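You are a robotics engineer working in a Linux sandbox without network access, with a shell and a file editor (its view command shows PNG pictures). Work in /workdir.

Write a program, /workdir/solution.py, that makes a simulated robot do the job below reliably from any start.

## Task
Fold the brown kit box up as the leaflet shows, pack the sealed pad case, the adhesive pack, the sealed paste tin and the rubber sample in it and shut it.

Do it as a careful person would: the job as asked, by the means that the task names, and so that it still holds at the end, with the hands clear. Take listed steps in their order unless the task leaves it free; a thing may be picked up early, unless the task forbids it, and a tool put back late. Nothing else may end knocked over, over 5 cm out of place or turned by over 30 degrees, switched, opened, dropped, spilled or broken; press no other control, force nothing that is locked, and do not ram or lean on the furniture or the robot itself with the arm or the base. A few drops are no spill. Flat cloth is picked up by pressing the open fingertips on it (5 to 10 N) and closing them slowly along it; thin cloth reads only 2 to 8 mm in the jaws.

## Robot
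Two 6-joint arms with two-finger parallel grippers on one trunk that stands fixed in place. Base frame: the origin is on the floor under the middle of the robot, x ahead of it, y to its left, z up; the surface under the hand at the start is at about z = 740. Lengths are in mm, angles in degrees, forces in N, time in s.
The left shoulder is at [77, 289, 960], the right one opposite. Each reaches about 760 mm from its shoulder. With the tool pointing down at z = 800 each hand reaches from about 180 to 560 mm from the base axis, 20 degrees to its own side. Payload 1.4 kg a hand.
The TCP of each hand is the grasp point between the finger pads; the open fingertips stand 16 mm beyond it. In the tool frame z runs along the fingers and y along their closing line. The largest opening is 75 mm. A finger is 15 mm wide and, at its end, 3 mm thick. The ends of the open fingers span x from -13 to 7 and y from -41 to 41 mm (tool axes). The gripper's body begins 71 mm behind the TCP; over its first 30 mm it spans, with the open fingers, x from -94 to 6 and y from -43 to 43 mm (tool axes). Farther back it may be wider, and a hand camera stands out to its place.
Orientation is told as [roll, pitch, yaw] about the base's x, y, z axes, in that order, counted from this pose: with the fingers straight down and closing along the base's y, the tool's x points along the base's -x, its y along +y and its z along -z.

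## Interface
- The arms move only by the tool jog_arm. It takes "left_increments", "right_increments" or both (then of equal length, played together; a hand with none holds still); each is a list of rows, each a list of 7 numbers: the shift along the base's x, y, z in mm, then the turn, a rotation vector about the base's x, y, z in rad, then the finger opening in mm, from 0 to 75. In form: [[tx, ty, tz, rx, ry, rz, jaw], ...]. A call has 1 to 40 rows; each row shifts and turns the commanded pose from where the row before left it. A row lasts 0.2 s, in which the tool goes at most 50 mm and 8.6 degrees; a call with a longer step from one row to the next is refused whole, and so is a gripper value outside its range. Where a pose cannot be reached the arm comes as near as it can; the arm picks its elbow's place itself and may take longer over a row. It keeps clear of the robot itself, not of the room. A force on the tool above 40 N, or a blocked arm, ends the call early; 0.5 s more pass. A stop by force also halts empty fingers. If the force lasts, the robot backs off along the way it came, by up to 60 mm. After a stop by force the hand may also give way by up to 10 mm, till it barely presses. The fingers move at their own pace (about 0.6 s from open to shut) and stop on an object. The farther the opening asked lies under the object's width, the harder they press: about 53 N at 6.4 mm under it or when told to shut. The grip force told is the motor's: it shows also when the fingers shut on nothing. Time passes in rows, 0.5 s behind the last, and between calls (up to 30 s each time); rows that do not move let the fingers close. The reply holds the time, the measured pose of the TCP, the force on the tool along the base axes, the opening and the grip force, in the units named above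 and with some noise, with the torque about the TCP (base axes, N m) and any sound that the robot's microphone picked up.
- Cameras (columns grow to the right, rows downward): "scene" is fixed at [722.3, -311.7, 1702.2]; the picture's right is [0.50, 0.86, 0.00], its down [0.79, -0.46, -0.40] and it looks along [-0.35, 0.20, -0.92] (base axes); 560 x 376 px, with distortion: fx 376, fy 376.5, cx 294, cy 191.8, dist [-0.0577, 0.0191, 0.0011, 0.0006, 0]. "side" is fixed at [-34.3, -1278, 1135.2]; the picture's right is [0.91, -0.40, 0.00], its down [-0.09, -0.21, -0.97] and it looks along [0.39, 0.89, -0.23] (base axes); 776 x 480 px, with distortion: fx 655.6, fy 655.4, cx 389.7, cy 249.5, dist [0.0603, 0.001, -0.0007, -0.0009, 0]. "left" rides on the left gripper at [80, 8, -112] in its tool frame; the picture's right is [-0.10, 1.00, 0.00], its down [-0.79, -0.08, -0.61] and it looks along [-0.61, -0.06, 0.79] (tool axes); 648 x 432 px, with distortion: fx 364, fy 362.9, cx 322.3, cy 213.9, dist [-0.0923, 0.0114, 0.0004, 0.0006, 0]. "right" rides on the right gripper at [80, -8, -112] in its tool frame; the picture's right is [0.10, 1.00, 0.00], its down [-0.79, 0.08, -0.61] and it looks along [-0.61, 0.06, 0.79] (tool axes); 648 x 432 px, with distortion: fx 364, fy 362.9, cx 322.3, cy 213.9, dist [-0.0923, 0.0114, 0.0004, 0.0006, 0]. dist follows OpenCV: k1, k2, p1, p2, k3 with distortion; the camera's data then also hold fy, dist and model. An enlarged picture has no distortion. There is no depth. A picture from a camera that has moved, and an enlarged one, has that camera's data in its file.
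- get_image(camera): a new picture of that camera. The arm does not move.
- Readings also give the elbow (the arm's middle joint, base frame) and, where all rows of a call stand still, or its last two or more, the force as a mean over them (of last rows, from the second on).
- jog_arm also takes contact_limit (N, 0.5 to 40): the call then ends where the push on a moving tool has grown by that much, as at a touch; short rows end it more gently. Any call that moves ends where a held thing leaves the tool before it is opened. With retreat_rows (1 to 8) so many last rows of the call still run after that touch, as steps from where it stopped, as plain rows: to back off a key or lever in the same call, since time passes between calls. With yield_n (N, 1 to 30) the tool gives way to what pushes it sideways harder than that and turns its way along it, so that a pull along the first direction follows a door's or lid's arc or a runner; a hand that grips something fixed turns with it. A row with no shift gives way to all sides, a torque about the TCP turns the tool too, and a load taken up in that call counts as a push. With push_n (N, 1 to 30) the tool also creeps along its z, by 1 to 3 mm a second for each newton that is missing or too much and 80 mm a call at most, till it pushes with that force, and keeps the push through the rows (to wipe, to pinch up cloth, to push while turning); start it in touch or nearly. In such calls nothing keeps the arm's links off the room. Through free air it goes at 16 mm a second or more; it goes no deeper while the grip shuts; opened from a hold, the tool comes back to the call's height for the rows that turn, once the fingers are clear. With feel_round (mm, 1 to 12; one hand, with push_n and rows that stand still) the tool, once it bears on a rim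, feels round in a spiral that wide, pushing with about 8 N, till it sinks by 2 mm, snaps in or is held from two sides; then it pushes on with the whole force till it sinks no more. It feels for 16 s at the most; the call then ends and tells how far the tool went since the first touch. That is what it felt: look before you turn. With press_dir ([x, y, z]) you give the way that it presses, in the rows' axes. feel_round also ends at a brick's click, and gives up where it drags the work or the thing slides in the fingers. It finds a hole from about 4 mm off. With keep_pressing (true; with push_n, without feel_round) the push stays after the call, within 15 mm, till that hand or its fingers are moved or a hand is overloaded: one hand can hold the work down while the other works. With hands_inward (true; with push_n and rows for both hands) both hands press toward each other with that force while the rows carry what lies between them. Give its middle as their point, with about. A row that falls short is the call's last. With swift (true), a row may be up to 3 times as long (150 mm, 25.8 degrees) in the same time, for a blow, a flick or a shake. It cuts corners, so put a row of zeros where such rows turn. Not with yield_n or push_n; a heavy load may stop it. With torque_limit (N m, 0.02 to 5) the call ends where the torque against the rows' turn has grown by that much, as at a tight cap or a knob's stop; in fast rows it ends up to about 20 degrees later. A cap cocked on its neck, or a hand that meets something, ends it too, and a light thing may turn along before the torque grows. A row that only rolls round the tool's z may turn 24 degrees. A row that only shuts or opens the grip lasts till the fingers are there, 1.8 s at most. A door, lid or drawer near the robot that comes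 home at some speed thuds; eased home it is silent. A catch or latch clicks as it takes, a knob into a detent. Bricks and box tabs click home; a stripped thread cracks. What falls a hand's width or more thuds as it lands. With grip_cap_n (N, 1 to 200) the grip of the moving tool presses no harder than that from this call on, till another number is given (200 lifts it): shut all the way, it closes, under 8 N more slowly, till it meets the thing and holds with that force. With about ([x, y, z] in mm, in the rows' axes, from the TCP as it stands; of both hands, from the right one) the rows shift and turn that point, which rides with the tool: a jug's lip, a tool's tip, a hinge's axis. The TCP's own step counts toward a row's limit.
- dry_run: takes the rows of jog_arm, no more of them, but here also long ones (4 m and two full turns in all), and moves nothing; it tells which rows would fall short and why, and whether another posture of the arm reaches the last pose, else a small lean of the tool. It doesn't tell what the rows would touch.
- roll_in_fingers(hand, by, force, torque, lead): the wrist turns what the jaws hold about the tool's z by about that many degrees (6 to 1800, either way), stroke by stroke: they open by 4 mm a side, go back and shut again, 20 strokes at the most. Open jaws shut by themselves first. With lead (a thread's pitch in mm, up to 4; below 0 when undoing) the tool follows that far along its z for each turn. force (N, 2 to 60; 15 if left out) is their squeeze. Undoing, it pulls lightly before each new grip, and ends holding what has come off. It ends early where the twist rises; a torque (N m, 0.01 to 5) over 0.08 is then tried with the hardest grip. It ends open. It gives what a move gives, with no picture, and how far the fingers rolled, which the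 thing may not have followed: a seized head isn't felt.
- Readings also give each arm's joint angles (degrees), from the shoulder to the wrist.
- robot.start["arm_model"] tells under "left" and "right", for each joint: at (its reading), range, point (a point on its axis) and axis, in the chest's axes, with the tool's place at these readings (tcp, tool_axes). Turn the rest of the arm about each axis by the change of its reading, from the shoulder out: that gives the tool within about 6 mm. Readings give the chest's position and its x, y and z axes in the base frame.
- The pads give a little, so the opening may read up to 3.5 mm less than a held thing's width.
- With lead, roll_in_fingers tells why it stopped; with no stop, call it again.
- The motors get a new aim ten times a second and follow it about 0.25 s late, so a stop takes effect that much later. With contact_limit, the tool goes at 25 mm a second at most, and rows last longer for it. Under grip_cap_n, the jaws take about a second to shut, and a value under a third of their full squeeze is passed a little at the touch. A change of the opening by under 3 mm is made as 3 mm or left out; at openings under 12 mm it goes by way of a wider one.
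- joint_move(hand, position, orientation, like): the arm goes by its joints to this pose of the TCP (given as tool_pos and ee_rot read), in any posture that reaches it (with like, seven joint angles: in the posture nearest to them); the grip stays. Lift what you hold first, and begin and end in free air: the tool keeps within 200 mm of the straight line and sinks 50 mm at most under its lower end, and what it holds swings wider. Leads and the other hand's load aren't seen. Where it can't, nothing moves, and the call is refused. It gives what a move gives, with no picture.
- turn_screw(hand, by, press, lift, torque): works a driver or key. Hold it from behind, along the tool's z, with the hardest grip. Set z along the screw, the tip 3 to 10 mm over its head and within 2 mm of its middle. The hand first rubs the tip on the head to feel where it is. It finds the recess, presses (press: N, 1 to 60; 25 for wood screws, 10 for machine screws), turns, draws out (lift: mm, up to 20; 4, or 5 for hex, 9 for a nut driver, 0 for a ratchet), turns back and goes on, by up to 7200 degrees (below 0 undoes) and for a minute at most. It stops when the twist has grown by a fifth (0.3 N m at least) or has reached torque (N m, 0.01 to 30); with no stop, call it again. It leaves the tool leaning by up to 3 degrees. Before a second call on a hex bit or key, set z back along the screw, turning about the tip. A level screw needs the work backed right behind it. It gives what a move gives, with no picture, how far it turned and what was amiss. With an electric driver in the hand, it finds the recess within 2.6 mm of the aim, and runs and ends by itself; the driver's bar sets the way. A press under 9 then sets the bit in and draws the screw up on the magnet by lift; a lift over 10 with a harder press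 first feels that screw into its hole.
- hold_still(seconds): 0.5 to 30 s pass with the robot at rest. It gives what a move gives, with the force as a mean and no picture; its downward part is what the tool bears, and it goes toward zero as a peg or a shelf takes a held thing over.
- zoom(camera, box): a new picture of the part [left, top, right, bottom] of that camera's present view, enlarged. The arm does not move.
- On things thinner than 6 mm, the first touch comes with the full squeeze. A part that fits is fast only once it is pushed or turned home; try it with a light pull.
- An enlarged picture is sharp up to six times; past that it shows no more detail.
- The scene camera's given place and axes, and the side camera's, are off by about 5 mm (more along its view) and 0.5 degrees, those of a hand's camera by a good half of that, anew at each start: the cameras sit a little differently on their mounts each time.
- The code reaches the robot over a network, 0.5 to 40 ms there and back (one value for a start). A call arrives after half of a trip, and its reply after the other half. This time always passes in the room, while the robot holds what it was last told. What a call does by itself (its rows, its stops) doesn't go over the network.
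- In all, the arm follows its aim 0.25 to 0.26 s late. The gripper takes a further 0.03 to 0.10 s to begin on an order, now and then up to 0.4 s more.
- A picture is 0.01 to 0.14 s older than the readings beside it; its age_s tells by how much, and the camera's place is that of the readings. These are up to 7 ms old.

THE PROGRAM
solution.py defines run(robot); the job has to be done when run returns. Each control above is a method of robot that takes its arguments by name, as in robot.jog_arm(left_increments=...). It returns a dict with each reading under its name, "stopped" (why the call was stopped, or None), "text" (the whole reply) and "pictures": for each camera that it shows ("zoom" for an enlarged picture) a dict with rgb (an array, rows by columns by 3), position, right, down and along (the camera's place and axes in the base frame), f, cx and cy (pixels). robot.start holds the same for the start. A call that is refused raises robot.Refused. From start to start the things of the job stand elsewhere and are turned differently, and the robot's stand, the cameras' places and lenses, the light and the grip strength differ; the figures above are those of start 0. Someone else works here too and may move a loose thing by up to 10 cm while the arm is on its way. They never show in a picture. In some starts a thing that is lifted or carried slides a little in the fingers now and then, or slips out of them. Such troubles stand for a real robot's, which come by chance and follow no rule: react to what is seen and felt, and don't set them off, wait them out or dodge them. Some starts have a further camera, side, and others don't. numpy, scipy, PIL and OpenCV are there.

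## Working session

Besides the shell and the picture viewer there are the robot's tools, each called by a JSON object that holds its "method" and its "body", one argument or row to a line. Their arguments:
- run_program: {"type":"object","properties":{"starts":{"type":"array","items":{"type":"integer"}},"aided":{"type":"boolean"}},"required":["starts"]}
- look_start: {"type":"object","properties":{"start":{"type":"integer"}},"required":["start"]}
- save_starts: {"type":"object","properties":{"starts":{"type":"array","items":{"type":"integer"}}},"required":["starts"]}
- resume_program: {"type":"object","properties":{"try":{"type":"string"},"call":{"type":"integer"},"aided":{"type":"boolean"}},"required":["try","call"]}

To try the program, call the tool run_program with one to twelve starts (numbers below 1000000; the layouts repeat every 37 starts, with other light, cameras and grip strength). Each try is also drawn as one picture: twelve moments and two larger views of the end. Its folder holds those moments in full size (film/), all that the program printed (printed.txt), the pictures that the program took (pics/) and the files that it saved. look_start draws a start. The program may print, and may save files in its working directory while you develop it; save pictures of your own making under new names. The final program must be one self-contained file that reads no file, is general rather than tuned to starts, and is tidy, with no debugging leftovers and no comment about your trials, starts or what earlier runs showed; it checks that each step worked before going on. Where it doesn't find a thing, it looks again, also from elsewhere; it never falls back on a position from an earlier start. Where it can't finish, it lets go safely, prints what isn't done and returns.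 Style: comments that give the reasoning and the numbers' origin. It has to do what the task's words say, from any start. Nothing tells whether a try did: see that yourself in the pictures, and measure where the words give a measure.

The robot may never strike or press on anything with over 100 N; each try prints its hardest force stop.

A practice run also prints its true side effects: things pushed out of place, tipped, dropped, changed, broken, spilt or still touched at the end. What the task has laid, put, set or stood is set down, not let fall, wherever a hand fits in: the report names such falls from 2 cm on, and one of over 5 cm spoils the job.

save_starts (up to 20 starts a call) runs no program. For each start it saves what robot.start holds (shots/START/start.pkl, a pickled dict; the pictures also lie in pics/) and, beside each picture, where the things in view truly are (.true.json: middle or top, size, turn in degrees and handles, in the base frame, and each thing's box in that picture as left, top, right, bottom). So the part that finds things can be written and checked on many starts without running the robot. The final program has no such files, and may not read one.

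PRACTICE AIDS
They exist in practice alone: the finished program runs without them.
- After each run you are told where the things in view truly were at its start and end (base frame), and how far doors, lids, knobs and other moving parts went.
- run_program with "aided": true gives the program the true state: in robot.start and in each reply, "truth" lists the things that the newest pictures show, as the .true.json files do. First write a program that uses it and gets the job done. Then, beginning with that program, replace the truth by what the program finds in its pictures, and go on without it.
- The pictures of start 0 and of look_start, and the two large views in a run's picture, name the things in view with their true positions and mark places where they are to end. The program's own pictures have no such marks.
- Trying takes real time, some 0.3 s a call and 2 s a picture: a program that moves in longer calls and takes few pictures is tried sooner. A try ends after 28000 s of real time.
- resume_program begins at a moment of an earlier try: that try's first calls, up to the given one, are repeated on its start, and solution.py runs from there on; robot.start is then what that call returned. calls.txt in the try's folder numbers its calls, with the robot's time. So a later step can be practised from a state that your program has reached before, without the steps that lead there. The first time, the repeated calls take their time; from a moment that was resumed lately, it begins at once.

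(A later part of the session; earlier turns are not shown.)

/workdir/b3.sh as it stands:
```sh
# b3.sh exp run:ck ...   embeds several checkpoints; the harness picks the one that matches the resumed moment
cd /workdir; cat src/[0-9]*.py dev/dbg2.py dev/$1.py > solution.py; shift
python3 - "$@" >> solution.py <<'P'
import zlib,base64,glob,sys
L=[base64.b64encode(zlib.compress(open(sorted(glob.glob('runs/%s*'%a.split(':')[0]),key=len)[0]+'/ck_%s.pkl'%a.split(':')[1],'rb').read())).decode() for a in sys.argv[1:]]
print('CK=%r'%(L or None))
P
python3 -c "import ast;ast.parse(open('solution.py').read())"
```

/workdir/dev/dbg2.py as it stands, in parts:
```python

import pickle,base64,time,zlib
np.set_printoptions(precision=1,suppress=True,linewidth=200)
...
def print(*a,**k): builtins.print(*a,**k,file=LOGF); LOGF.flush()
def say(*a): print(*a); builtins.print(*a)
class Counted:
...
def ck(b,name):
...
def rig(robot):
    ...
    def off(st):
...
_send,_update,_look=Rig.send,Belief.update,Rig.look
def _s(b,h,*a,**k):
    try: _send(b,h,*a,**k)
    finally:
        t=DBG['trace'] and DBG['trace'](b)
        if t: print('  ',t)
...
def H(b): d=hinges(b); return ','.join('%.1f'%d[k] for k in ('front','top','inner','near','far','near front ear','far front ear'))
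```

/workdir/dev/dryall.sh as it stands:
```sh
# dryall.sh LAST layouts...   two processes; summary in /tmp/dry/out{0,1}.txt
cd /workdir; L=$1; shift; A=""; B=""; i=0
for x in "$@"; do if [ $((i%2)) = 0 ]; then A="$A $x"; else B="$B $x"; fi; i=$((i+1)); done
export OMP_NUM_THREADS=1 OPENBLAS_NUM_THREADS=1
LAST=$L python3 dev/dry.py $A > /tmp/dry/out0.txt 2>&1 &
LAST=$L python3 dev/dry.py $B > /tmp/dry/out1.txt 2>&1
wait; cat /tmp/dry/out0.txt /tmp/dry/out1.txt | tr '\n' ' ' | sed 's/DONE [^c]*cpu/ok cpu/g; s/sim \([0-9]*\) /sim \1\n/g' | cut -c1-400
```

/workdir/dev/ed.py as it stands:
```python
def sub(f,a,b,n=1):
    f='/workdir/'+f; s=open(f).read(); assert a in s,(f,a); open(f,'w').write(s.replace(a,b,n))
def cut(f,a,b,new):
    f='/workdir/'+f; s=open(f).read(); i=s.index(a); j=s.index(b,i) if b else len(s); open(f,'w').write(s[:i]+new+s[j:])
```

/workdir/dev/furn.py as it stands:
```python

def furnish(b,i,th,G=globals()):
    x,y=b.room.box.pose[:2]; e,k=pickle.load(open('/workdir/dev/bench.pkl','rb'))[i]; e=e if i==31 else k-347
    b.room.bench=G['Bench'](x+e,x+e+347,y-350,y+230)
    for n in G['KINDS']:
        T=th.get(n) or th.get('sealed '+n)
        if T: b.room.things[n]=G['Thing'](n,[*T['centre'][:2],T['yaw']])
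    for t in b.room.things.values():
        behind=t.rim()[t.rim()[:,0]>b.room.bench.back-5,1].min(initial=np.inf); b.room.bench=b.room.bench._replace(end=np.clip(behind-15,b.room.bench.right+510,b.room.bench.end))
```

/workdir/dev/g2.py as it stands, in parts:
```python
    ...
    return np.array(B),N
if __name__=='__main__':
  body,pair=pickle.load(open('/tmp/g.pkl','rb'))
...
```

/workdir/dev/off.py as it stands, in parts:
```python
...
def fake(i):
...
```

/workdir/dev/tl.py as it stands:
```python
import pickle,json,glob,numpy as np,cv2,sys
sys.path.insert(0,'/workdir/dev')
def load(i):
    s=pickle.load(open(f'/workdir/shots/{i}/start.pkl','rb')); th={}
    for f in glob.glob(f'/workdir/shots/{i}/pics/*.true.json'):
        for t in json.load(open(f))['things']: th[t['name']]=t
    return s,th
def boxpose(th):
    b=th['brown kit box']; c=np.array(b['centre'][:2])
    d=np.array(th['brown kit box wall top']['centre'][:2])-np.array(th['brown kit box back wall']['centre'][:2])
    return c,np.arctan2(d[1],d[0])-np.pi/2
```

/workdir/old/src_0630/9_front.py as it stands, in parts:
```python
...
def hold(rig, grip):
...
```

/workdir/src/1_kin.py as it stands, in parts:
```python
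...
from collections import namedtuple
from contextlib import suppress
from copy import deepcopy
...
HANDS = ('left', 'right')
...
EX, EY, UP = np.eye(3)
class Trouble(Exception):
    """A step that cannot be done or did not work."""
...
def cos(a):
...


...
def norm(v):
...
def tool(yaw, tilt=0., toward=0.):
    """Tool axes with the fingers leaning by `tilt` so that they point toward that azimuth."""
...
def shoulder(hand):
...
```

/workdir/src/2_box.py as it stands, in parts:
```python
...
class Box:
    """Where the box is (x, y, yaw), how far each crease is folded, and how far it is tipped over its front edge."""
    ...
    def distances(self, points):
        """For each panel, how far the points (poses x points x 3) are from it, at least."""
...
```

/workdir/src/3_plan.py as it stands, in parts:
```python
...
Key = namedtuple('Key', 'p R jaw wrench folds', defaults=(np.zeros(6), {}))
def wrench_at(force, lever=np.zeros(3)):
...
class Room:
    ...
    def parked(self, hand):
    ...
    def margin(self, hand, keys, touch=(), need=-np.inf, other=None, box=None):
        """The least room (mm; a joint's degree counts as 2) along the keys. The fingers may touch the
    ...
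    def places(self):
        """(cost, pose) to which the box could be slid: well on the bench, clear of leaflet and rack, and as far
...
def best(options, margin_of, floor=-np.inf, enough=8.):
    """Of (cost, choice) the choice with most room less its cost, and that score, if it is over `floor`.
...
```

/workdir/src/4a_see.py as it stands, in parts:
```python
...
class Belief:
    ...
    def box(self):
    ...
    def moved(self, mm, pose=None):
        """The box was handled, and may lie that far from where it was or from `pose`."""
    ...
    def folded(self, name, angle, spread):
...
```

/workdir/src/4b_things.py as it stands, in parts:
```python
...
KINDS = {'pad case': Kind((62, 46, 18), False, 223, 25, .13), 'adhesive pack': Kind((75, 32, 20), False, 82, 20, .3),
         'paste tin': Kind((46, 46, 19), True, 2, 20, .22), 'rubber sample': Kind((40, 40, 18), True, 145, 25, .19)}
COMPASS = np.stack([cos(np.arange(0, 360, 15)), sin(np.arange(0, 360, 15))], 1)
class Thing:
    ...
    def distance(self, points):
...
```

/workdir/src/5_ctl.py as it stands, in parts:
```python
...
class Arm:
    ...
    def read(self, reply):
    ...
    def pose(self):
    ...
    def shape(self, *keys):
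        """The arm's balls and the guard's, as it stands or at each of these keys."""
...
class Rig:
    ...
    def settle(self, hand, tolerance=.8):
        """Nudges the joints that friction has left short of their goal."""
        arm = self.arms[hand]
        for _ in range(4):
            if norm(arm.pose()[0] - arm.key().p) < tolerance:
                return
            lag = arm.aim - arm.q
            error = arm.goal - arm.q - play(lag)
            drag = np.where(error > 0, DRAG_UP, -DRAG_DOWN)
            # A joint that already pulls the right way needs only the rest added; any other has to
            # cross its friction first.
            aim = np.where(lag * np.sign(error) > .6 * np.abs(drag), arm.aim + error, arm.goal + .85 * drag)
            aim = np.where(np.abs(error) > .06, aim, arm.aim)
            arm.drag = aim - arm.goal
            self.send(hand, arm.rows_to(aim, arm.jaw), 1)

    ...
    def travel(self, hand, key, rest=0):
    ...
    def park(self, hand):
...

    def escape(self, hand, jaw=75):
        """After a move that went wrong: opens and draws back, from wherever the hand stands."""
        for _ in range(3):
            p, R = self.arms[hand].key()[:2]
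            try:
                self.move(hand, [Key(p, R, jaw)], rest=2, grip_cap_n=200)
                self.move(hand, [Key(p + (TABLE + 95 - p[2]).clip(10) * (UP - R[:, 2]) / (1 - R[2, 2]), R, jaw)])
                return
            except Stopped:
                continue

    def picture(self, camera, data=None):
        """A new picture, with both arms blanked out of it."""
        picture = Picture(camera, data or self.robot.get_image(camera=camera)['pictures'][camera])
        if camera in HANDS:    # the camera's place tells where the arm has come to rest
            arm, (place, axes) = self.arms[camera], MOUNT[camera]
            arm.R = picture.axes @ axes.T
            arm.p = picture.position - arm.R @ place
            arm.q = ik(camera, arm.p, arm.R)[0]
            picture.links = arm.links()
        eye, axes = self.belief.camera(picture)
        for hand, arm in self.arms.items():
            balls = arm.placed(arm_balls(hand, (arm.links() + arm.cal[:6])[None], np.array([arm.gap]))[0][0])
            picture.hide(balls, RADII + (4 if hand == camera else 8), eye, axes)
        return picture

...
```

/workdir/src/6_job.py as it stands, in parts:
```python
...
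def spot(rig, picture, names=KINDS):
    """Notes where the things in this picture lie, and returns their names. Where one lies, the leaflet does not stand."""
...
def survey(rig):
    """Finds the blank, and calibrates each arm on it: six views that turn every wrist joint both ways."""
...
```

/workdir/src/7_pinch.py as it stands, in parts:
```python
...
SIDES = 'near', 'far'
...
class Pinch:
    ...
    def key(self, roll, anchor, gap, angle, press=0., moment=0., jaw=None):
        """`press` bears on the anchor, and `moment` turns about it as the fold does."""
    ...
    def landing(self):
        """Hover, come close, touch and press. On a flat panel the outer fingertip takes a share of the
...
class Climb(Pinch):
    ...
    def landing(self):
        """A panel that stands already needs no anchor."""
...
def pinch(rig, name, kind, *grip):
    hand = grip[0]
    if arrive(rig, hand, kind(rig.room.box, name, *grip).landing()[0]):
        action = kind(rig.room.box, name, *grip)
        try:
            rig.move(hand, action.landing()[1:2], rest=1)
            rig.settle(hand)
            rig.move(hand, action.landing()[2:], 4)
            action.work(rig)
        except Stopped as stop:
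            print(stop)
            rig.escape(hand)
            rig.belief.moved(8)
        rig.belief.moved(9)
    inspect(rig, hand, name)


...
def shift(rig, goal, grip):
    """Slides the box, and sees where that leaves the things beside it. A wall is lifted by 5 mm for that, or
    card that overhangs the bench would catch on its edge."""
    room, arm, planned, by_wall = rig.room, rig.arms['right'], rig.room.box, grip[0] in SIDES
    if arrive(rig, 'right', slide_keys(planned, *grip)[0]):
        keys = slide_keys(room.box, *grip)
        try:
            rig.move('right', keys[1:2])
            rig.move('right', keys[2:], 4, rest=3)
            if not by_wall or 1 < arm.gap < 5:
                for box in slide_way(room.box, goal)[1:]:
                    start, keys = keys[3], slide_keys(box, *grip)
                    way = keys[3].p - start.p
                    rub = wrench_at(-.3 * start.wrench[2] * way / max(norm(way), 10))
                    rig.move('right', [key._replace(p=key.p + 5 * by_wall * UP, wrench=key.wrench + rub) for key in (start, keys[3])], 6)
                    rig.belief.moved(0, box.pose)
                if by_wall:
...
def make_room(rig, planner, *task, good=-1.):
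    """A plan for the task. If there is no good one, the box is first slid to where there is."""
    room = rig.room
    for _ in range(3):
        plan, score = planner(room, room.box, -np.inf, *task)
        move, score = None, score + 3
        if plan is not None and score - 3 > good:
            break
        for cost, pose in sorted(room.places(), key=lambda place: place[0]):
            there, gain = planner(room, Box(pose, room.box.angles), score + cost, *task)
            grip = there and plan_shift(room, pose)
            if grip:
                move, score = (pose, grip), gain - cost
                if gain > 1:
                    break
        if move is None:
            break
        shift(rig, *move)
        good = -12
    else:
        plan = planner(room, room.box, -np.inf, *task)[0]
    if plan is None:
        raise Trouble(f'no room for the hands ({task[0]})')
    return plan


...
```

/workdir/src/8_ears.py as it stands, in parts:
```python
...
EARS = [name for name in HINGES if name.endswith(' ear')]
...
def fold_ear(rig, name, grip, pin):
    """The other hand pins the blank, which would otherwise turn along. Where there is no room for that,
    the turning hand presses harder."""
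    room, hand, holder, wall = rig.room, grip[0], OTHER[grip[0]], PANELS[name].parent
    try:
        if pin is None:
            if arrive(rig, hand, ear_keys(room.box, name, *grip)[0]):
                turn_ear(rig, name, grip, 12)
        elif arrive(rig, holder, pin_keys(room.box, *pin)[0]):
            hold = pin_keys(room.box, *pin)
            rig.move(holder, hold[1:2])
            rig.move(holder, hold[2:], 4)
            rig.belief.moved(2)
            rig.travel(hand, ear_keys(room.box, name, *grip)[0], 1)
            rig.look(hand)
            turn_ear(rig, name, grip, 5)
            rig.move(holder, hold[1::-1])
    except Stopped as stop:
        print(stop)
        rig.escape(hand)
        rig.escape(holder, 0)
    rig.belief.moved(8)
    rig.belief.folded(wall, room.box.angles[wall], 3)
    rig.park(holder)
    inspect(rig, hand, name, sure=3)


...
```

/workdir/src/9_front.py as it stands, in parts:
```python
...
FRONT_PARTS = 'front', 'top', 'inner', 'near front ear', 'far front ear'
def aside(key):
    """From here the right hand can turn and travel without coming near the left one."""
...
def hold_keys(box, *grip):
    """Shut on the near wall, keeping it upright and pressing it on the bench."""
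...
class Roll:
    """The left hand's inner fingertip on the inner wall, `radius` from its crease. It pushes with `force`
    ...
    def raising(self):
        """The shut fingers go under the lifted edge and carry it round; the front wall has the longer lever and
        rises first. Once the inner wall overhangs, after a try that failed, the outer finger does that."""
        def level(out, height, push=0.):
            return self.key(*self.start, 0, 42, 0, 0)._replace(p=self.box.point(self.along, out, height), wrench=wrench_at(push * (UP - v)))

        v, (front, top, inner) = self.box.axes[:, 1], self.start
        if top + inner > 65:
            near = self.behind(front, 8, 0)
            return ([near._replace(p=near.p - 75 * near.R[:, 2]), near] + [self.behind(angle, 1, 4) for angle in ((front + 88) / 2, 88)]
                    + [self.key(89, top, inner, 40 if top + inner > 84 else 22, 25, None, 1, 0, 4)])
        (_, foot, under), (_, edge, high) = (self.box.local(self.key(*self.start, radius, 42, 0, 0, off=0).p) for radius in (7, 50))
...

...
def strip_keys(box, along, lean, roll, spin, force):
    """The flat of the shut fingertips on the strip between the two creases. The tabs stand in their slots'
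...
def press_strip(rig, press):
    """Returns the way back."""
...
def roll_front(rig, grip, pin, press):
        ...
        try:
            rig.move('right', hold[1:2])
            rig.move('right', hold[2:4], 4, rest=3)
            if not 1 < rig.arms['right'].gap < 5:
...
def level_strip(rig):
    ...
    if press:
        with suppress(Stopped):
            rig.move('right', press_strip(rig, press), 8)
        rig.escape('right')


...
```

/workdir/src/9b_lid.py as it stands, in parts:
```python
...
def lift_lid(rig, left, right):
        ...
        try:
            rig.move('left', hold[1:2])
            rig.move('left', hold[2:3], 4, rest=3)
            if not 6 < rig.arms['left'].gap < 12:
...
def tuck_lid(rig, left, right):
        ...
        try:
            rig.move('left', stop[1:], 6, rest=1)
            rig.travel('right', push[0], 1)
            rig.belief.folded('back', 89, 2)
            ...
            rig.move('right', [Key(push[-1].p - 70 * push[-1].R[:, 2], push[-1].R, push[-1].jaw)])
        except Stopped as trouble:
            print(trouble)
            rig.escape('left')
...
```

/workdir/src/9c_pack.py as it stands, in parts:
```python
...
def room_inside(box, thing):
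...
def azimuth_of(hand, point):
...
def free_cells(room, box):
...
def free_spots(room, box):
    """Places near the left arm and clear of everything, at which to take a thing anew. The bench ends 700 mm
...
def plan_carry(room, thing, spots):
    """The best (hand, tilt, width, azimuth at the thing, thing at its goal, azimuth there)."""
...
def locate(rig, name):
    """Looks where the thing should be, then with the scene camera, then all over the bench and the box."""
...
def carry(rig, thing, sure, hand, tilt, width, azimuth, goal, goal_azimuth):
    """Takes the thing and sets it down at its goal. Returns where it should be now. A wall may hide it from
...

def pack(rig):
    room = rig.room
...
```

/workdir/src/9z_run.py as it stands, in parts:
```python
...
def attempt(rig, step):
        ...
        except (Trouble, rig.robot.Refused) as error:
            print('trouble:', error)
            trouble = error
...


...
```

```bash
cd /workdir; cat > /tmp/e2.py <<'E'
exec(open('/workdir/dev/ed.py').read())
f='src/9c_pack.py'
cut(f,"def pack(rig):",None,'''def draw_keys(thing, tilt, way):
    """The fingertips press on a thing's top, toward its near end, and draw it along the bench."""
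    azimuth, rim = azimuth_of('left', thing.middle), thing.rim(1)
    R, p = tool(azimuth, tilt, azimuth), .6 * rim.mean(0) + .4 * rim[norm(rim - shoulder('left')).argmin()]
    p, pull = p - 6 * R[:, 0], wrench_at(2 * way / norm(way) - 5 * UP)
    return [Key(p - 70 * R[:, 2], R, 6), Key(p + 8 * UP, R, 6), Key(p, R, 6, wrench_at(-5 * UP)), Key(p, R, 6, pull),
            Key(p + way, R, 6, pull), Key(p + way + 8 * UP, R, 6), Key(p + way + 60 * UP, R, 6)]


def draw_near(rig, thing):
    """For a thing that lies too far off, or too close to something else, for the fingers to get round it."""
    def margin_of(draw, need):
        swept = thing.rim() + np.linspace(.2, 1, 5)[:, None, None] * draw[1]
        gaps = [other.distance(swept) for other in room.things.values()] + list(room.box.distances(swept).values())
        return min(np.min(gaps) - 3, 3 * (np.min(gaps, 0)[-1].min() - 20), swept[..., 0].min() - room.bench.edge - 20,
                   room.bench.right + 690 - swept[..., 1].max(), room.margin('left', draw_keys(thing, *draw), (), need, room.parked('right')))

    room = rig.room
    ways = [length * np.array([*heading, 0]) for heading in COMPASS for length in (50, 80, 110, 140)]
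    draw = best([(abs(norm((thing.middle + way - shoulder('left'))[:2]) - 460) / 20 + tilt / 20, (tilt, way))
                 for tilt in (15, 30, 42, 52) for way in ways if way[0] < 1], margin_of)[0]
    if draw is None:
        raise Trouble(f'the {thing.name} is out of reach')
    rig.park('right')
    rig.travel('left', draw_keys(thing, *draw)[0], 1)
    spot(rig, rig.picture('left'), [thing.name])
    seen = room.things.get(thing.name, thing)
    if norm(seen.middle - thing.middle) > 15:
        return seen
    keys = draw_keys(seen, *draw)
    rig.move('left', keys[1:2], rest=1)
    rig.settle('left')
    rig.move('left', keys[2:], 5)
    return Thing(thing.name, seen.pose + draw[1])


def pack_thing(rig, name):
    """Straight into the box if that can be done, with the box slid nearer if need be; else to a better place first."""
    room, before = rig.room, np.zeros(3)
    for _ in range(8):
        thing = locate(rig, name)
        if room_inside(room.box, thing) > 0:
            return
        del room.things[name]
        plan = plan_carry(room, thing, free_cells(room, room.box)) or plan_carry(room, thing, free_spots(room, room.box))
        room.things[name] = carry(rig, thing, norm(thing.middle - before) < 8, *plan) if plan else draw_near(rig, thing)
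        before = thing.middle
    raise Trouble(f'the {name} does not get into the box')


def pack(rig):
    """Each thing that is packed leaves more room to slide the box toward the left hand."""
    spot(rig, rig.picture('scene'), [name for name in KINDS if name not in rig.room.things])
    for name in KINDS:
        with suppress(Trouble):
            make_room(rig, plan_cells, 'packing')
        pack_thing(rig, name)
''')
E
python3 /tmp/e2.py; cat > dev/d1.py <<'E'
def run(robot):
    b=rig(robot); survey(b); ck(b,'1')
    try:
        for name in ('adhesive pack','paste tin'):
            t=locate(b,name); del b.room.things[name]; T=lambda:np.r_[(b.robot.T.get(name) or b.robot.T['sealed '+name])['centre'],(b.robot.T.get(name) or b.robot.T['sealed '+name])['yaw']].round()
            mv=b.move; t0=T()
            def move(h,ks,*a,**k): mv(h,ks,*a,**k); print('  ',b.arms[h].pose()[0].round(),ks[-1].p.round(),ks[-1].R[2,2].round(2),T())
            b.move=move; r=b.room.things[name]=draw_near(b,t); del b.move
            locate(b,name); say(name,t0,'->',T(),'hoped',r.pose.round())
    except Exception: say(traceback.format_exc()[-900:])
E
cat > /tmp/t1.py <<'E'
exec(open('/workdir/dev/off.py').read())
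class X(Exception): pass
for i in (35,36):
  for n in ('adhesive pack','paste tin'):
    b=fake(i); r=b.room; t=r.things.pop(n)
    b.park=lambda h:None
    def tr(h,k,*a): print(i,n,k.p.round(),k.R[2,2].round(2)); raise X
    b.travel=tr; t0=time.time()
    try: draw_near(b,t)
    except X: pass
    except Trouble as e: print(i,e,r.why)
    print(time.time()-t0)
E
python3 /tmp/t1.py
```

```text
35 adhesive pack [623.  65. 816.] -0.74
0.5013854503631592
35 paste tin [347.  30. 828.] -0.97
1.6194322109222412
36 adhesive pack [507.  61. 816.] -0.74
0.7657468318939209
36 paste tin [311.  95. 828.] -0.97
1.25162672996521
```

```bash
cd /workdir; sh b3.sh d1
```

```text
(no output)
```

{"method": "run_program", "body": {
  "starts": [35,36],
  "aided": true
}}

```text
start 35: the program ran to its end; ended at 87 s after 49 calls; force stops 0; side effects: none; picture: runs/099_start35/film.png
truly, at the start (base frame, mm): brown kit box middle [452.0, -202.0, 741.0], turned 162.0 degrees; sealed pad case middle [395.0, 119.0, 749.0], turned 166.0 degrees; brown kit box inside top [451.0, -204.0, 743.0], turned 162.0 degrees; adhesive pack middle [675.0, 61.0, 750.0], turned 65.0 degrees; sealed paste tin middle [362.0, 14.0, 749.0], turned -155.0 degrees; rubber sample middle [547.0, 105.0, 749.0], turned 87.0 degrees; brown kit box right side middle [339.0, -165.0, 741.0], turned to 0.0 degrees (shut 90.0, open 0.0); brown kit box right front ear middle [375.0, -58.0, 741.0], turned to -0.0 degrees (shut 90.0, open 0.0); brown kit box right back ear middle [304.0, -272.0, 741.0], turned to 0.0 degrees (shut 90.0, open 0.0); brown kit box front wall middle [487.0, -94.0, 741.0], turned to -0.0 degrees (shut 90.0, open 0.0); brown kit box wall top middle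 [497.0, -66.0, 741.0], turned to -0.0 degrees (shut 90.0, open 0.0); brown kit box back wall middle [416.0, -309.0, 741.0], turned to -0.0 degrees (shut 90.0, open 0.0); brown kit box inner wall middle [506.0, -38.0, 741.0], turned to -0.0 degrees (shut 90.0, open 0.0); brown kit box right lid wing middle [279.0, -381.0, 741.0], turned to 0.0 degrees (shut 90.0, open 0.0); brown kit box left side middle [564.0, -239.0, 741.0], turned to 0.0 degrees (shut 90.0, open 0.0); brown kit box lid middle [382.0, -412.0, 741.0], turned to 0.0 degrees (shut 90.0, open 0.0)
truly, at the end (base frame, mm): brown kit box middle [452.0, -202.0, 741.0], turned 162.0 degrees; sealed pad case middle [395.0, 119.0, 749.0], turned 166.0 degrees; brown kit box inside top [451.0, -204.0, 743.0], turned 162.0 degrees; adhesive pack middle [667.0, 64.0, 756.0], turned 71.0 degrees; sealed paste tin middle [362.0, 14.0, 749.0], turned -155.0 degrees; rubber sample middle [547.0, 105.0, 749.0], turned 87.0 degrees; brown kit box right front ear middle [375.0, -58.0, 741.0], turned to -0.0 degrees (shut 90.0, open 0.0); brown kit box inner wall middle [506.0, -38.0, 741.0], turned to -0.0 degrees (shut 90.0, open 0.0); brown kit box wall top middle [497.0, -66.0, 741.0], turned to -0.0 degrees (shut 90.0, open 0.0); brown kit box front wall middle [487.0, -94.0, 741.0], turned to -0.0 degrees (shut 90.0, open 0.0); brown kit box right side middle [339.0, -165.0, 741.0], turned to 0.0 degrees (shut 90.0, open 0.0); brown kit box lid flap middle [350.0, -510.0, 741.0], turned to 0.0 degrees (shut 90.0, open 0.0); brown kit box right lid wing middle [279.0, -381.0, 741.0], turned to 0.0 degrees (shut 90.0, open 0.0); brown kit box lid middle [382.0, -412.0, 741.0], turned to 0.0 degrees (shut 90.0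, open 0.0); bored stopper middle [430.0, -618.0, 762.0], turned -90.0 degrees; brown kit box right back ear middle [304.0, -272.0, 741.0], turned to 0.0 degrees (shut 90.0, open 0.0)
truly, parts that move: brown kit box right side turns from 90 (shut) to 0 (open) degrees: 0 at the start, 0 to 0 on the way, 0 at the end; brown kit box right front ear turns from 90 (shut) to 0 (open) degrees: -0 at the start, -0 to -0 on the way, -0 at the end; brown kit box right back ear turns from 90 (shut) to 0 (open) degrees: 0 at the start, 0 to 0 on the way, 0 at the end; brown kit box front wall turns from 90 (shut) to 0 (open) degrees: -0 at the start, -0 to -0 on the way, -0 at the end; brown kit box wall top turns from 90 (shut) to 0 (open) degrees: -0 at the start, -0 to -0 on the way, -0 at the end; brown kit box back wall turns from 90 (shut) to 0 (open) degrees: -0 at the start, -0 to -0 on the way, -0 at the end; brown kit box inner wall turns from 90 (shut) to 0 (open) degrees: -0 at the start, -0 to -0 on the way, -0 at the end; brown kit box right lid wing turns from 90 (shut) to 0 (open) degrees: 0 at the start, 0 to 0 on the way, 0 at the end
adhesive pack [675.  61. 750.  65.] -> [667.  64. 756.  71.] hoped [589.  68.  64.]
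Traceback (most recent call last):
  File "solution.py", line 2571, in run
    b.move=move; r=b.room.things[name]=draw_near(b,t); del b.move
                                       ~~~~~~~~~^^^^^
  File "solution.py", line 2369, in draw_near
    raise Trouble(f'the {thing.name} is out of reach')
<run_path>.Trouble: the paste tin is out of reach

start 36: the program ran to its end; ended at 94 s after 52 calls; force stops 0; side effects: none; picture: runs/099_start36/film.png
truly, at the start (base frame, mm): brown kit box middle [324.0, -185.0, 741.0], turned 175.0 degrees; sealed pad case middle [418.0, 95.0, 749.0], turned -1.0 degrees; brown kit box inside top [324.0, -187.0, 743.0], turned 175.0 degrees; adhesive pack middle [561.0, 42.0, 750.0], turned -157.0 degrees; sealed paste tin middle [328.0, 81.0, 749.0], turned 50.0 degrees; rubber sample middle [228.0, -3.0, 749.0], turned -67.0 degrees; brown kit box front wall middle [334.0, -72.0, 741.0], turned to -0.0 degrees (shut 90.0, open 0.0); brown kit box right side middle [207.0, -175.0, 741.0], turned to -0.0 degrees (shut 90.0, open 0.0); brown kit box wall top middle [337.0, -42.0, 741.0], turned to -0.0 degrees (shut 90.0, open 0.0); brown kit box right front ear middle [217.0, -63.0, 741.0], turned to -0.0 degrees (shut 90.0, open 0.0); brown kit box back wall middle [315.0, -298.0, 741.0], turned to -0.0 degrees (shut 90.0, open 0.0); brown kit box inner wall middle [340.0, -13.0, 741.0], turned to -0.0 degrees (shut 90.0, open 0.0); brown kit box left side middle [442.0, -195.0, 741.0], turned to 0.0 degrees (shut 90.0, open 0.0); brown kit box right back ear middle [197.0, -287.0, 741.0], turned to 0.0 degrees (shut 90.0, open 0.0); brown kit box left front ear middle [452.0, -83.0, 741.0], turned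 to -0.0 degrees (shut 90.0, open 0.0); brown kit box left back ear middle [432.0, -307.0, 741.0], turned to 0.0 degrees (shut 90.0, open 0.0)
truly, at the end (base frame, mm): brown kit box middle [324.0, -185.0, 741.0], turned 175.0 degrees; sealed pad case middle [418.0, 95.0, 749.0], turned -1.0 degrees; brown kit box inside top [324.0, -187.0, 743.0], turned 175.0 degrees; adhesive pack middle [482.0, 41.0, 750.0], turned -157.0 degrees; sealed paste tin middle [329.0, 129.0, 749.0], turned 51.0 degrees; rubber sample middle [228.0, -3.0, 749.0], turned -67.0 degrees; brown kit box inner wall middle [340.0, -13.0, 741.0], turned to -0.0 degrees (shut 90.0, open 0.0); brown kit box wall top middle [337.0, -42.0, 741.0], turned to -0.0 degrees (shut 90.0, open 0.0); brown kit box front wall middle [334.0, -72.0, 741.0], turned to -0.0 degrees (shut 90.0, open 0.0); brown kit box right front ear middle [217.0, -63.0, 741.0], turned to -0.0 degrees (shut 90.0, open 0.0); brown kit box lid flap middle [296.0, -508.0, 741.0], turned to 0.0 degrees (shut 90.0, open 0.0); brown kit box left front ear middle [452.0, -83.0, 741.0], turned to -0.0 degrees (shut 90.0, open 0.0); bored stopper middle [330.0, -618.0, 762.0], turned -90.0 degrees; brown kit box right lid wing middle [198.0, -399.0, 741.0], turned to 0.0 degrees (shut 90.0, open 0.0); ageing tube middle [415.0, -618.0, 803.0], turned -90.0 degrees; brown kit box lid middle [305.0, -405.0, 741.0], turned to 0.0 degrees (shut 90.0, open 0.0)
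truly, parts that move: brown kit box front wall turns from 90 (shut) to 0 (open) degrees: -0 at the start, -0 to -0 on the way, -0 at the end; brown kit box right side turns from 90 (shut) to 0 (open) degrees: -0 at the start, -0 to -0 on the way, -0 at the end; brown kit box wall top turns from 90 (shut) to 0 (open) degrees: -0 at the start, -0 to -0 on the way, -0 at the end; brown kit box right front ear turns from 90 (shut) to 0 (open) degrees: -0 at the start, -0 to -0 on the way, -0 at the end; brown kit box back wall turns from 90 (shut) to 0 (open) degrees: -0 at the start, -0 to -0 on the way, -0 at the end; brown kit box inner wall turns from 90 (shut) to 0 (open) degrees: -0 at the start, -0 to -0 on the way, -0 at the end; brown kit box left side turns from 90 (shut) to 0 (open) degrees: 0 at the start, 0 to 0 on the way, 0 at the end; brown kit box right back ear turns from 90 (shut) to 0 (open) degrees: 0 at the start, 0 to 0 on the way, 0 at the end
adhesive pack [ 561.   42.  750. -157.] -> [ 482.   41.  750. -157.] hoped [481.  34.  23.]
paste tin [328.  81. 749.  50.] -> [329. 129. 749.  51.] hoped [327. 126. -17.]
```

```bash
cd /workdir; cat > /tmp/e2.py <<'E'
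exec(open('/workdir/dev/ed.py').read())
f='src/9c_pack.py'
cut(f,'''    """The fingertips press on a thing's top, toward''',"    return [Key(p - 70 * R[:, 2], R, 6)",'''    """The fingertips press on a thing's top and draw it along the bench. They go toward its near end, but
    stay 5 mm behind the middle of its width, or it would tip over."""
    azimuth, (length, width, height), heading = azimuth_of('left', thing.middle), thing.size, way / norm(way)
    R, pull = tool(azimuth, tilt, azimuth), wrench_at(2 * heading - 5 * UP)
    p = thing.middle + thing.axes @ [cos(azimuth - thing.pose[2]) * (width - length) / 2, 0, height / 2] - 5 * heading - 6 * R[:, 0]
''')
E
python3 /tmp/e2.py; python3 /tmp/t1.py; sed -i "s/for name in ('adhesive pack','paste tin')/for name in ('adhesive pack',)/" dev/d1.py; sh b3.sh d1
```

```text
35 adhesive pack [639.  78. 816.] -0.74
1.493997573852539
35 paste tin [354.  18. 828.] -0.97
1.4613397121429443
36 adhesive pack [512.  51. 816.] -0.74
1.245215892791748
36 paste tin [318.  84. 828.] -0.97
1.2331011295318604
```

{"method": "run_program", "body": {
  "starts": [35],
  "aided": true
}}

```text
start 35: the program ran to its end; ended at 84 s after 47 calls; force stops 0; side effects: none; picture: runs/100_start35/film.png
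truly, at the start (base frame, mm): brown kit box middle [452.0, -202.0, 741.0], turned 162.0 degrees; sealed pad case middle [395.0, 119.0, 749.0], turned 166.0 degrees; brown kit box inside top [451.0, -204.0, 743.0], turned 162.0 degrees; adhesive pack middle [675.0, 61.0, 750.0], turned 65.0 degrees; sealed paste tin middle [362.0, 14.0, 749.0], turned -155.0 degrees; rubber sample middle [547.0, 105.0, 749.0], turned 87.0 degrees; brown kit box right side middle [339.0, -165.0, 741.0], turned to 0.0 degrees (shut 90.0, open 0.0); brown kit box right front ear middle [375.0, -58.0, 741.0], turned to -0.0 degrees (shut 90.0, open 0.0); brown kit box right back ear middle [304.0, -272.0, 741.0], turned to 0.0 degrees (shut 90.0, open 0.0); brown kit box front wall middle [487.0, -94.0, 741.0], turned to -0.0 degrees (shut 90.0, open 0.0); brown kit box wall top middle [497.0, -66.0, 741.0], turned to -0.0 degrees (shut 90.0, open 0.0); brown kit box back wall middle [416.0, -309.0, 741.0], turned to -0.0 degrees (shut 90.0, open 0.0); brown kit box inner wall middle [506.0, -38.0, 741.0], turned to -0.0 degrees (shut 90.0, open 0.0); brown kit box right lid wing middle [279.0, -381.0, 741.0], turned to 0.0 degrees (shut 90.0, open 0.0); brown kit box left side middle [564.0, -239.0, 741.0], turned to 0.0 degrees (shut 90.0, open 0.0); brown kit box lid middle [382.0, -412.0, 741.0], turned to 0.0 degrees (shut 90.0, open 0.0)
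truly, at the end (base frame, mm): brown kit box middle [452.0, -202.0, 741.0], turned 162.0 degrees; sealed pad case middle [395.0, 119.0, 749.0], turned 166.0 degrees; brown kit box inside top [451.0, -204.0, 743.0], turned 162.0 degrees; adhesive pack middle [765.0, 88.0, 750.0], turned 64.0 degrees; sealed paste tin middle [362.0, 14.0, 749.0], turned -155.0 degrees; rubber sample middle [547.0, 105.0, 749.0], turned 87.0 degrees; brown kit box inner wall middle [506.0, -38.0, 741.0], turned to -0.0 degrees (shut 90.0, open 0.0); brown kit box wall top middle [497.0, -66.0, 741.0], turned to -0.0 degrees (shut 90.0, open 0.0); brown kit box lid flap middle [350.0, -510.0, 741.0], turned to 0.0 degrees (shut 90.0, open 0.0); brown kit box front wall middle [487.0, -94.0, 741.0], turned to -0.0 degrees (shut 90.0, open 0.0); brown kit box right lid wing middle [279.0, -381.0, 741.0], turned to 0.0 degrees (shut 90.0, open 0.0); brown kit box left front ear middle [599.0, -132.0, 741.0], turned to -0.0 degrees (shut 90.0, open 0.0); brown kit box lid middle [382.0, -412.0, 741.0], turned to 0.0 degrees (shut 90.0, open 0.0); bored stopper middle [430.0, -618.0, 762.0], turned -90.0 degrees; brown kit box right front ear middle [375.0, -58.0, 741.0], turned to -0.0 degrees (shut 90.0, open 0.0); bored stopper middle [430.0, -688.0, 762.0], turned -90.0 degrees
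truly, parts that move: brown kit box right side turns from 90 (shut) to 0 (open) degrees: 0 at the start, 0 to 0 on the way, 0 at the end; brown kit box right front ear turns from 90 (shut) to 0 (open) degrees: -0 at the start, -0 to -0 on the way, -0 at the end; brown kit box right back ear turns from 90 (shut) to 0 (open) degrees: 0 at the start, 0 to 0 on the way, 0 at the end; brown kit box front wall turns from 90 (shut) to 0 (open) degrees: -0 at the start, -0 to -0 on the way, -0 at the end; brown kit box wall top turns from 90 (shut) to 0 (open) degrees: -0 at the start, -0 to -0 on the way, -0 at the end; brown kit box back wall turns from 90 (shut) to 0 (open) degrees: -0 at the start, -0 to -0 on the way, -0 at the end; brown kit box inner wall turns from 90 (shut) to 0 (open) degrees: -0 at the start, -0 to -0 on the way, -0 at the end; brown kit box right lid wing turns from 90 (shut) to 0 (open) degrees: 0 at the start, 0 to 0 on the way, 0 at the end
adhesive pack [675.  61. 750.  65.] -> [765.  88. 750.  64.] hoped [591.  69.  64.]
```

```bash
cd /workdir; for r in 099_start35 099_start36 100_start35; do cat runs/$r/log.txt | cut -c1-150; done; tail -n 12 runs/100_start35/calls.txt | cut -c1-200; ls runs/100_start35/pics | tail -n 8
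```

```text
CK 1 30 t50
   [662.  54. 775.] [661.  55. 772.] -0.74 [675.  61. 750.  65.]
   [582.  58. 820.] [581.  55. 824.] -0.74 [667.  64. 756.  71.]
adhesive pack [675.  61. 750.  65.] -> [667.  64. 756.  71.] hoped [589.  68.  64.]
Traceback (most recent call last):
  File "solution.py", line 2571, in run
    b.move=move; r=b.room.things[name]=draw_near(b,t); del b.move
                                       ~~~~~~~~~^^^^^
  File "solution.py", line 2369, in draw_near
    raise Trouble(f'the {thing.name} is out of reach')
<run_path>.Trouble: the paste tin is out of reach

CK 1 28 t48
   [547.  29. 771.] [548.  32. 772.] -0.74 [ 561.   42.  750. -157.]
   [471.  30. 825.] [468.  32. 824.] -0.74 [ 482.   41.  750. -157.]
adhesive pack [ 561.   42.  750. -157.] -> [ 482.   41.  750. -157.] hoped [481.  34.  23.]
   [325.  78. 767.] [325.  79. 769.] -0.97 [328.  81. 749.  50.]
   [328. 127. 822.] [325. 129. 821.] -0.97 [329. 129. 749.  51.]
paste tin [328.  81. 749.  50.] -> [329. 129. 749.  51.] hoped [327. 126. -17.]
CK 1 30 t51
   [681.  64. 776.] [679.  65. 772.] -0.74 [765.  88. 750.  64.]
   [600.  69. 819.] [599.  65. 824.] -0.74 [765.  88. 750.  64.]
adhesive pack [675.  61. 750.  65.] -> [765.  88. 750.  64.] hoped [591.  69.  64.]
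36 60.4 s jog_arm
37 61.3 s jog_arm
38 62.2 s jog_arm
39 63.2 s jog_arm
40 70.5 s jog_arm
41 74.6 s jog_arm
42 74.7 s get_image
43 79.4 s jog_arm
44 79.4 s get_image
45 79.7 s get_image
46 83.6 s jog_arm
47 83.7 s get_image
052_left.json
052_left.png
055_scene.json
055_scene.png
056_scene.json
056_scene.png
058_left.json
058_left.png
```

```bash
cd /workdir; ls runs/100_start35/pics | grep png | tail -n 7; sed -n 28,37p runs/100_start35/calls.txt; python3 - <<'E'
import cv2,glob,numpy as np
fs=sorted(glob.glob('/workdir/runs/100_start35/pics/*.png'))[-6:]
ims=[cv2.resize(cv2.imread(f),(420,280)) for f in fs]
cv2.imwrite('/tmp/m.png',np.vstack([np.hstack(ims[:3]),np.hstack(ims[3:])]))
E
```

```text
037_scene.png
039_left.png
042_left.png
052_left.png
055_scene.png
056_scene.png
058_left.png
28 48.5 s get_image
29 51.1 s jog_arm
30 51.1 s get_image
31 54.6 s jog_arm
32 54.7 s get_image
33 57.3 s jog_arm
34 57.4 s get_image
35 59.4 s jog_arm
36 60.4 s jog_arm
37 61.3 s jog_arm
```

View /tmp/m.png

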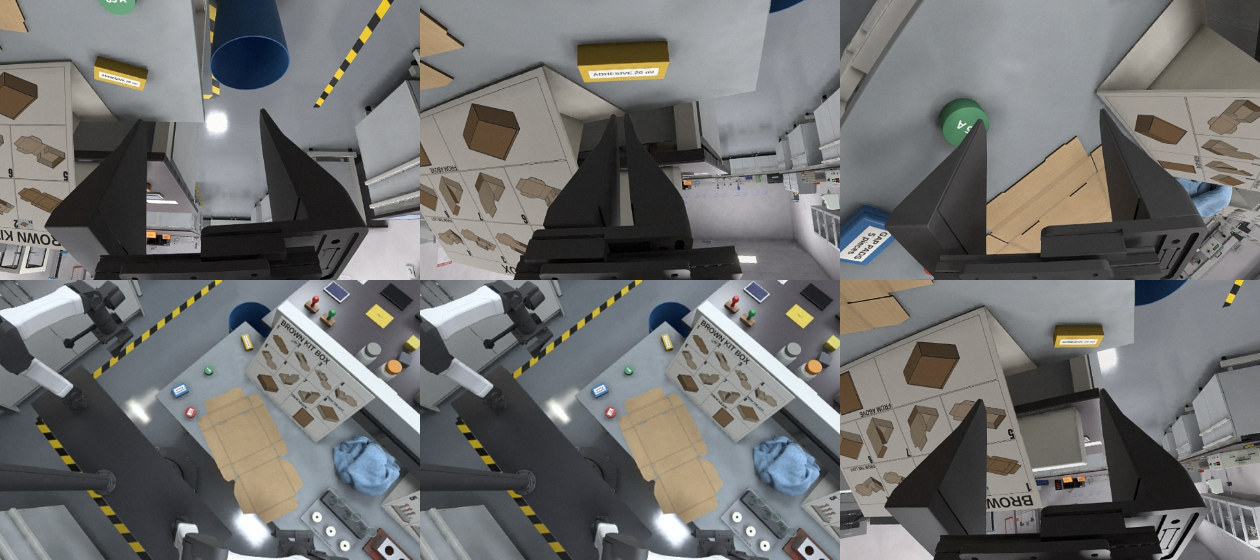

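```bash
cd /workdir; sed -i 's/for tilt in (15, 30, 42, 52) for way/for tilt in (15, 30, 42, 50, 56) for way/' src/9c_pack.py; sh b3.sh f1; (sh dev/dryall.sh 9 1 13 35 36 2 3 4 5 6 7 8 9 10 11 12 14 15 16 17 18 19 20 21 22 23 24 25 26 27 28 29 30 31 32 33 34 > /tmp/dry/all.txt 2>&1 &) ; sleep 570; cat /tmp/dry/out0.txt /tmp/dry/out1.txt | sed 's/DONE.*/ok/' | tr '\n' ' '
```

```text
1 ok    cpu 87 sim 966 35 ok    cpu 124 sim 995 2 ok    cpu 63 sim 876 4 ok    cpu 123 sim 976 6 ok    cpu 65 sim 886 8 ok    cpu 70 sim 977 13 ok    cpu 107 sim 977 36 ok    cpu 148 sim 1043 3 ok    cpu 47 sim 865 5 ok    cpu 69 sim 908 7 ok    cpu 167 sim 990 
```

```bash
cd /workdir; cat > /tmp/e3.py <<'E'
exec(open('/workdir/dev/ed.py').read())
sub('src/1_kin.py',"from contextlib import suppress","from contextlib import contextmanager, suppress")
f='src/5_ctl.py'
sub(f,"""            except Stopped as stop:
                print(stop)
                if 'held thing'""","""            except Stopped as stop:
                if 'held thing'""")
sub(f,"""            except Stopped as stop:
                print(stop)
                if norm(arm.key().p - key.p) > 15:""","""            except Stopped:
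                if norm(arm.key().p - key.p) > 15:""")
sub(f,"""    def picture(self, camera, data=None):""",'''    @contextmanager
    def backing_off(self, *hands):
        """If a move ends early, these hands let go and draw back. The box may have slid; the caller looks next."""
        try:
            yield
        except Stopped as stop:
            print('Backing off.', stop)
            for hand in hands:
                self.escape(hand)
            self.belief.moved(15)

    def picture(self, camera, data=None):''')
f='src/7_pinch.py'
sub(f,"""        try:
            rig.move(hand, action.landing()[1:2], rest=1)""","""        with rig.backing_off(hand):
            rig.move(hand, action.landing()[1:2], rest=1)""")
sub(f,"""        except Stopped as stop:
            print(stop)
            rig.escape(hand)
            rig.belief.moved(8)
""","")
sub(f,"""        try:
            rig.move('right', keys[1:2])""","""        with rig.backing_off('right'):
            rig.move('right', keys[1:2])""")
sub(f,"""        except Stopped as stop:
            print(stop)
            rig.escape('right')
            rig.belief.moved(40)
""","")
f='src/8_ears.py'
sub(f,"""    try:
        if pin is None:""","""    with rig.backing_off(hand, holder):
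        if pin is None:""")
sub(f,"""    except Stopped as stop:
        print(stop)
        rig.escape(hand)
        rig.escape(holder, 0)
""","")
f='src/9_front.py'
sub(f,"""        try:
            rig.move('right', hold[1:2])""","""        with rig.backing_off(*HANDS):
            rig.move('right', hold[1:2])""")
X="""        except Stopped as stop:
            print(stop)
            rig.escape('left')
            rig.escape('right')
"""
sub(f,X,"")
sub(f,"""        with suppress(Stopped):
            rig.move('right', press_strip(rig, press), 8)
        rig.escape('right')
""","""        with rig.backing_off('right'):
            rig.move('right', press_strip(rig, press), 8)
""")
sub(f,"Once the inner wall overhangs, after a try that failed, the outer finger does that.","If the wall has sprung back and the inner wall overhangs, the outer finger does that.")
f='src/9b_lid.py'
sub(f,"""        try:
            rig.move('left', hold[1:2])""","""        with rig.backing_off(*HANDS):
            rig.move('left', hold[1:2])""")
sub(f,X,"")
sub(f,"""        try:
            rig.move('left', stop[1:]""","""        with rig.backing_off(*HANDS):
            rig.move('left', stop[1:]""")
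sub(f,X.replace('stop)','trouble)').replace('as stop','as trouble'),"")
f='src/9c_pack.py'
sub(f,"print(stop)","print('Backing off.', stop)")
f='src/9z_run.py'
sub(f,"print('trouble:', error)","print('Beginning the step anew:', error)")
sub(f,"for _ in range(3):","for _ in range(4):")
f='src/5_ctl.py'
sub(f,'''    def escape(self, hand, jaw=75):
        """After a move that went wrong: opens and draws back, from wherever the hand stands."""
''','''    def escape(self, hand, jaw=75):
        """After a move that went wrong: opens and draws back, from wherever the hand stands. Fingers that
        are shut on nothing stay so."""
        jaw = 0 if self.arms[hand].gap < 1 else jaw
''')
# dev: log every stop
sub('dev/dbg2.py',"""    try: _send(b,h,*a,**k)
    finally:""","""    try: _send(b,h,*a,**k)
    except Stopped as e: print('  !',b.robot.n,sys._getframe(2).f_code.co_name,str(e).replace('stopped in row','r').replace(' hand','')[:75]); raise
    finally:""")
sub('dev/dbg2.py',"import pickle,base64,time,zlib","import pickle,base64,time,zlib,sys")
E
python3 /tmp/e3.py; grep -n "print(" src/*.py; sleep 500; cat /tmp/dry/out0.txt /tmp/dry/out1.txt | sed 's/DONE.*/ok/;s/sim.*//' | tr '\n' ' '
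```

```text
src/5_ctl.py:223:            print('Backing off.', stop)
src/9c_pack.py:220:        print('Backing off.', stop)
src/9z_run.py:26:            print('Beginning the step anew:', error)
src/9z_run.py:39:            print(f'Stopped: {trouble}. Not done:', ', '.join(name for name, _ in STEPS[i:]))
src/9z_run.py:42:    print('The box is folded, packed and shut.')
1 ok    cpu 87  35 ok    cpu 124  2 ok    cpu 63  4 ok    cpu 123  6 ok    cpu 65  8 ok    cpu 70  10 ok    cpu 137  12 ok    cpu 74  15 ok    cpu 62  17 ok    cpu 367  13 ok    cpu 107  36 ok    cpu 148  3 ok    cpu 47  5 ok    cpu 69  7 ok    cpu 167  9 ok    cpu 149  11 ok    cpu 95  14 ok    cpu 83  16 ok    cpu 136  18 STOP roll the front wall over no room for the hands (front wall)    cpu 35  20 ok    cpu 134  
```

```bash
cd /workdir; for i in 18 17; do sed 's/|.*=>/=>/' /tmp/dry/log$i.txt | grep 'shift\|no room\|cpu' | cut -c1-220; done; cat > /tmp/t1.py <<'E'
exec(open('/workdir/dev/off.py').read())
b=fake(18); r=b.room; print(r.box.pose,np.array(r.bench),[(t.name[:3],t.pose.round()) for t in r.things.values()])
E
python3 /tmp/t1.py
```

```text
shift [ 354. -106.  -24.] ('far', 0, -1, 0) => 81 d 0 0 0 t75
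shift [ 371. -106.  -24.] ('far', 0, -1, 0) => 90 d 0 0 0 t120
shift [352. -97.  10.] ('far', 0, -1, 0) => 90 d 0 0 0 t284
   no room at [352. -97.  10.] Bench(edge=np.float64(204.0), back=np.float64(551.0), right=np.float64(-441.0), end=np.float64(139.0)) {'top': 15, 'near': 77, 'nfe': 76, 'nbe': 94, 'far': 90, 'ffe': 76, 'fbe': 94}
STOP roll the front wall over no room for the hands (front wall)
shift [ 447. -161.   -3.] ('floor', 0, -66, 20, 0, 20, 70) => nan d 0 0 0 t20
shift [ 464. -165.   -3.] ('far', 50, 1, 0) => 90 d 0 0 0 t87
shift [ 450. -103.  -12.] ('near', 0, 1, 0) => 70 d 0 0 0 t263
   cpu plan_ear 62
shift [401. -73.  10.] ('near', 0, 1, 0) => 70 d 0 0 0 t319
shift [ 461. -115.    0.] ('near', 0, 1, 0) => 70 d 0 0 0 t378
   cpu plan_front 246
shift [437. -59.   0.] ('near', 0, 1, 0) => 90 d 0 0 0 t740
[349. -91.   9.] [ 204.  551. -441.  139.] [('pad', array([481., 112.,  -6.])), ('adh', array([507., 228., 123.])), ('pas', array([290., 160., -19.])), ('rub', array([359., 265., 125.]))]
```

```bash
cd /workdir; cat > dev/fdiag.py <<'E'
exec(open('/workdir/dev/off.py').read())
def worst(r,m): w=min(r.why,key=r.why.get); return round(m,1),w
def diag(r,box):
    out=[]
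    for grip in product((-15,-35,-55),(-5,-15,-28)):
        work=Roll(box,*grip).keys(); L=worst(r,r.margin('left',work,FRONT_PARTS,-30,r.parked('right'),box))
        if L[0]<-9: out.append((L[0]-20,grip,L)); continue
        sh=r.arms['left'].shape(work[-3]); bx=box.folded(work[-3].folds); P=[]
        for pr in product((60,74),(0,10,20,-10,-20),(0,10,20),(-90,90)):
            k=strip_keys(bx,*pr,18); P.append(worst(r,r.margin('right',[aside(k[0]),*k],FRONT_PARTS+SIDES,-12,sh,bx))+(pr,))
        sh=r.arms['left'].shape(*work); H=[]
        for g in product((0,-25,-50),(1,-1),(0,-15,-30)):
            k=hold_keys(box,*g); H.append(worst(r,r.margin('right',[aside(k[0]),*k],['near'],-12,sh,box))+(g,))
        out.append((min(L[0],max(P)[0],max(H)[0]),grip,L,max(P),max(H)))
    return max(out)
if __name__=='__main__':
    b=fake(int(sys.argv[1])); r=b.room; A={'top':15,'near':77,'far':90,**{e:76 if 'front' in e else 92 for e in EARS}}; r.box=Box(r.box.pose,A)
    for c,p in sorted(r.places(),key=lambda x:x[0])[:int(sys.argv[2])]:
        print(p.round(),str(diag(r,Box(p,A))).replace('np.float64','').replace(' ',''),flush=True)
E
python3 dev/fdiag.py 18 40
```

```text
[ 339. -103.    0.] ((-13.7),(-15,-5),((4.9),'platform'),((-8.2),'arm',(74,20,10,-90)),((-13.7),'joints',(0,-1,-15)))
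[339. -66.   0.] ((-18.3),(-15,-5),((3.3),'clutter'),((-8.2),'arm',(74,20,10,-90)),((-18.3),'joints',(0,-1,-30)))
[ 320. -103.    0.] ((-15.6),(-15,-5),((-6.1),'platform'),((-8.2),'arm',(74,20,10,-90)),((-15.6),'joints',(-50,-1,0)))
[320. -66.   0.] ((-13.0),(-15,-5),((-9.0),'clutter'),((-8.2),'arm',(74,20,10,-90)),((-13.0),'joints',(-50,-1,-15)))
[354. -97.   9.] ((-35.8),(-15,-5),((-15.8),'platform'))
[337. -97.   9.] ((-52.0),(-15,-5),((-32.0),'platform'))
[354. -70.   9.] ((-35.8),(-15,-5),((-15.8),'platform'))
[372. -97.   9.] ((-13.5),(-15,-5),((-2.1),'platform'),((-13.5),'strain',(60,-20,10,-90)),((11.3),'nearbackear',(-50,1,-30)))
[337. -67.   9.] ((-52.0),(-15,-5),((-32.0),'platform'))
[320. -97.   9.] ((-68.3),(-15,-5),((-48.3),'platform'))
[372. -71.   9.] ((-13.5),(-15,-5),((-2.1),'platform'),((-13.5),'joints',(74,10,0,-90)),((11.3),'nearbackear',(-50,1,-30)))
[320. -62.   9.] ((-68.3),(-15,-5),((-48.3),'platform'))
[320. -86. -12.] ((-32.4),(-15,-15),((-12.4),'platform'))
[320. -97. -12.] ((-25.1),(-15,-5),((4.9),'platform'),((-15.1),'guard',(74,20,20,-90)),((-25.1),'joints',(-50,-1,-30)))
[ 354. -106.  -24.] ((-14.0),(-15,-15),((3.0),'clutter'),((-0.9),'guard',(74,20,20,90)),((-14.0),'platform',(-25,1,-15)))
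[ 337. -106.  -24.] ((-16.5),(-15,-15),((14.0),'clutter'),((-1.0),'guard',(74,20,20,90)),((-16.5),'platform',(-25,1,0)))
[ 371. -106.  -24.] ((-8.4),(-35,-5),((1.5),'clutter'),((-4.2),'guard',(74,20,20,90)),((-8.4),'platform',(0,1,-30)))
[ 320. -106.  -24.] ((-23.3),(-15,-5),((15.9),'clutter'),((-16.8),'joints',(60,20,0,90)),((-23.3),'platform',(0,1,0)))
```

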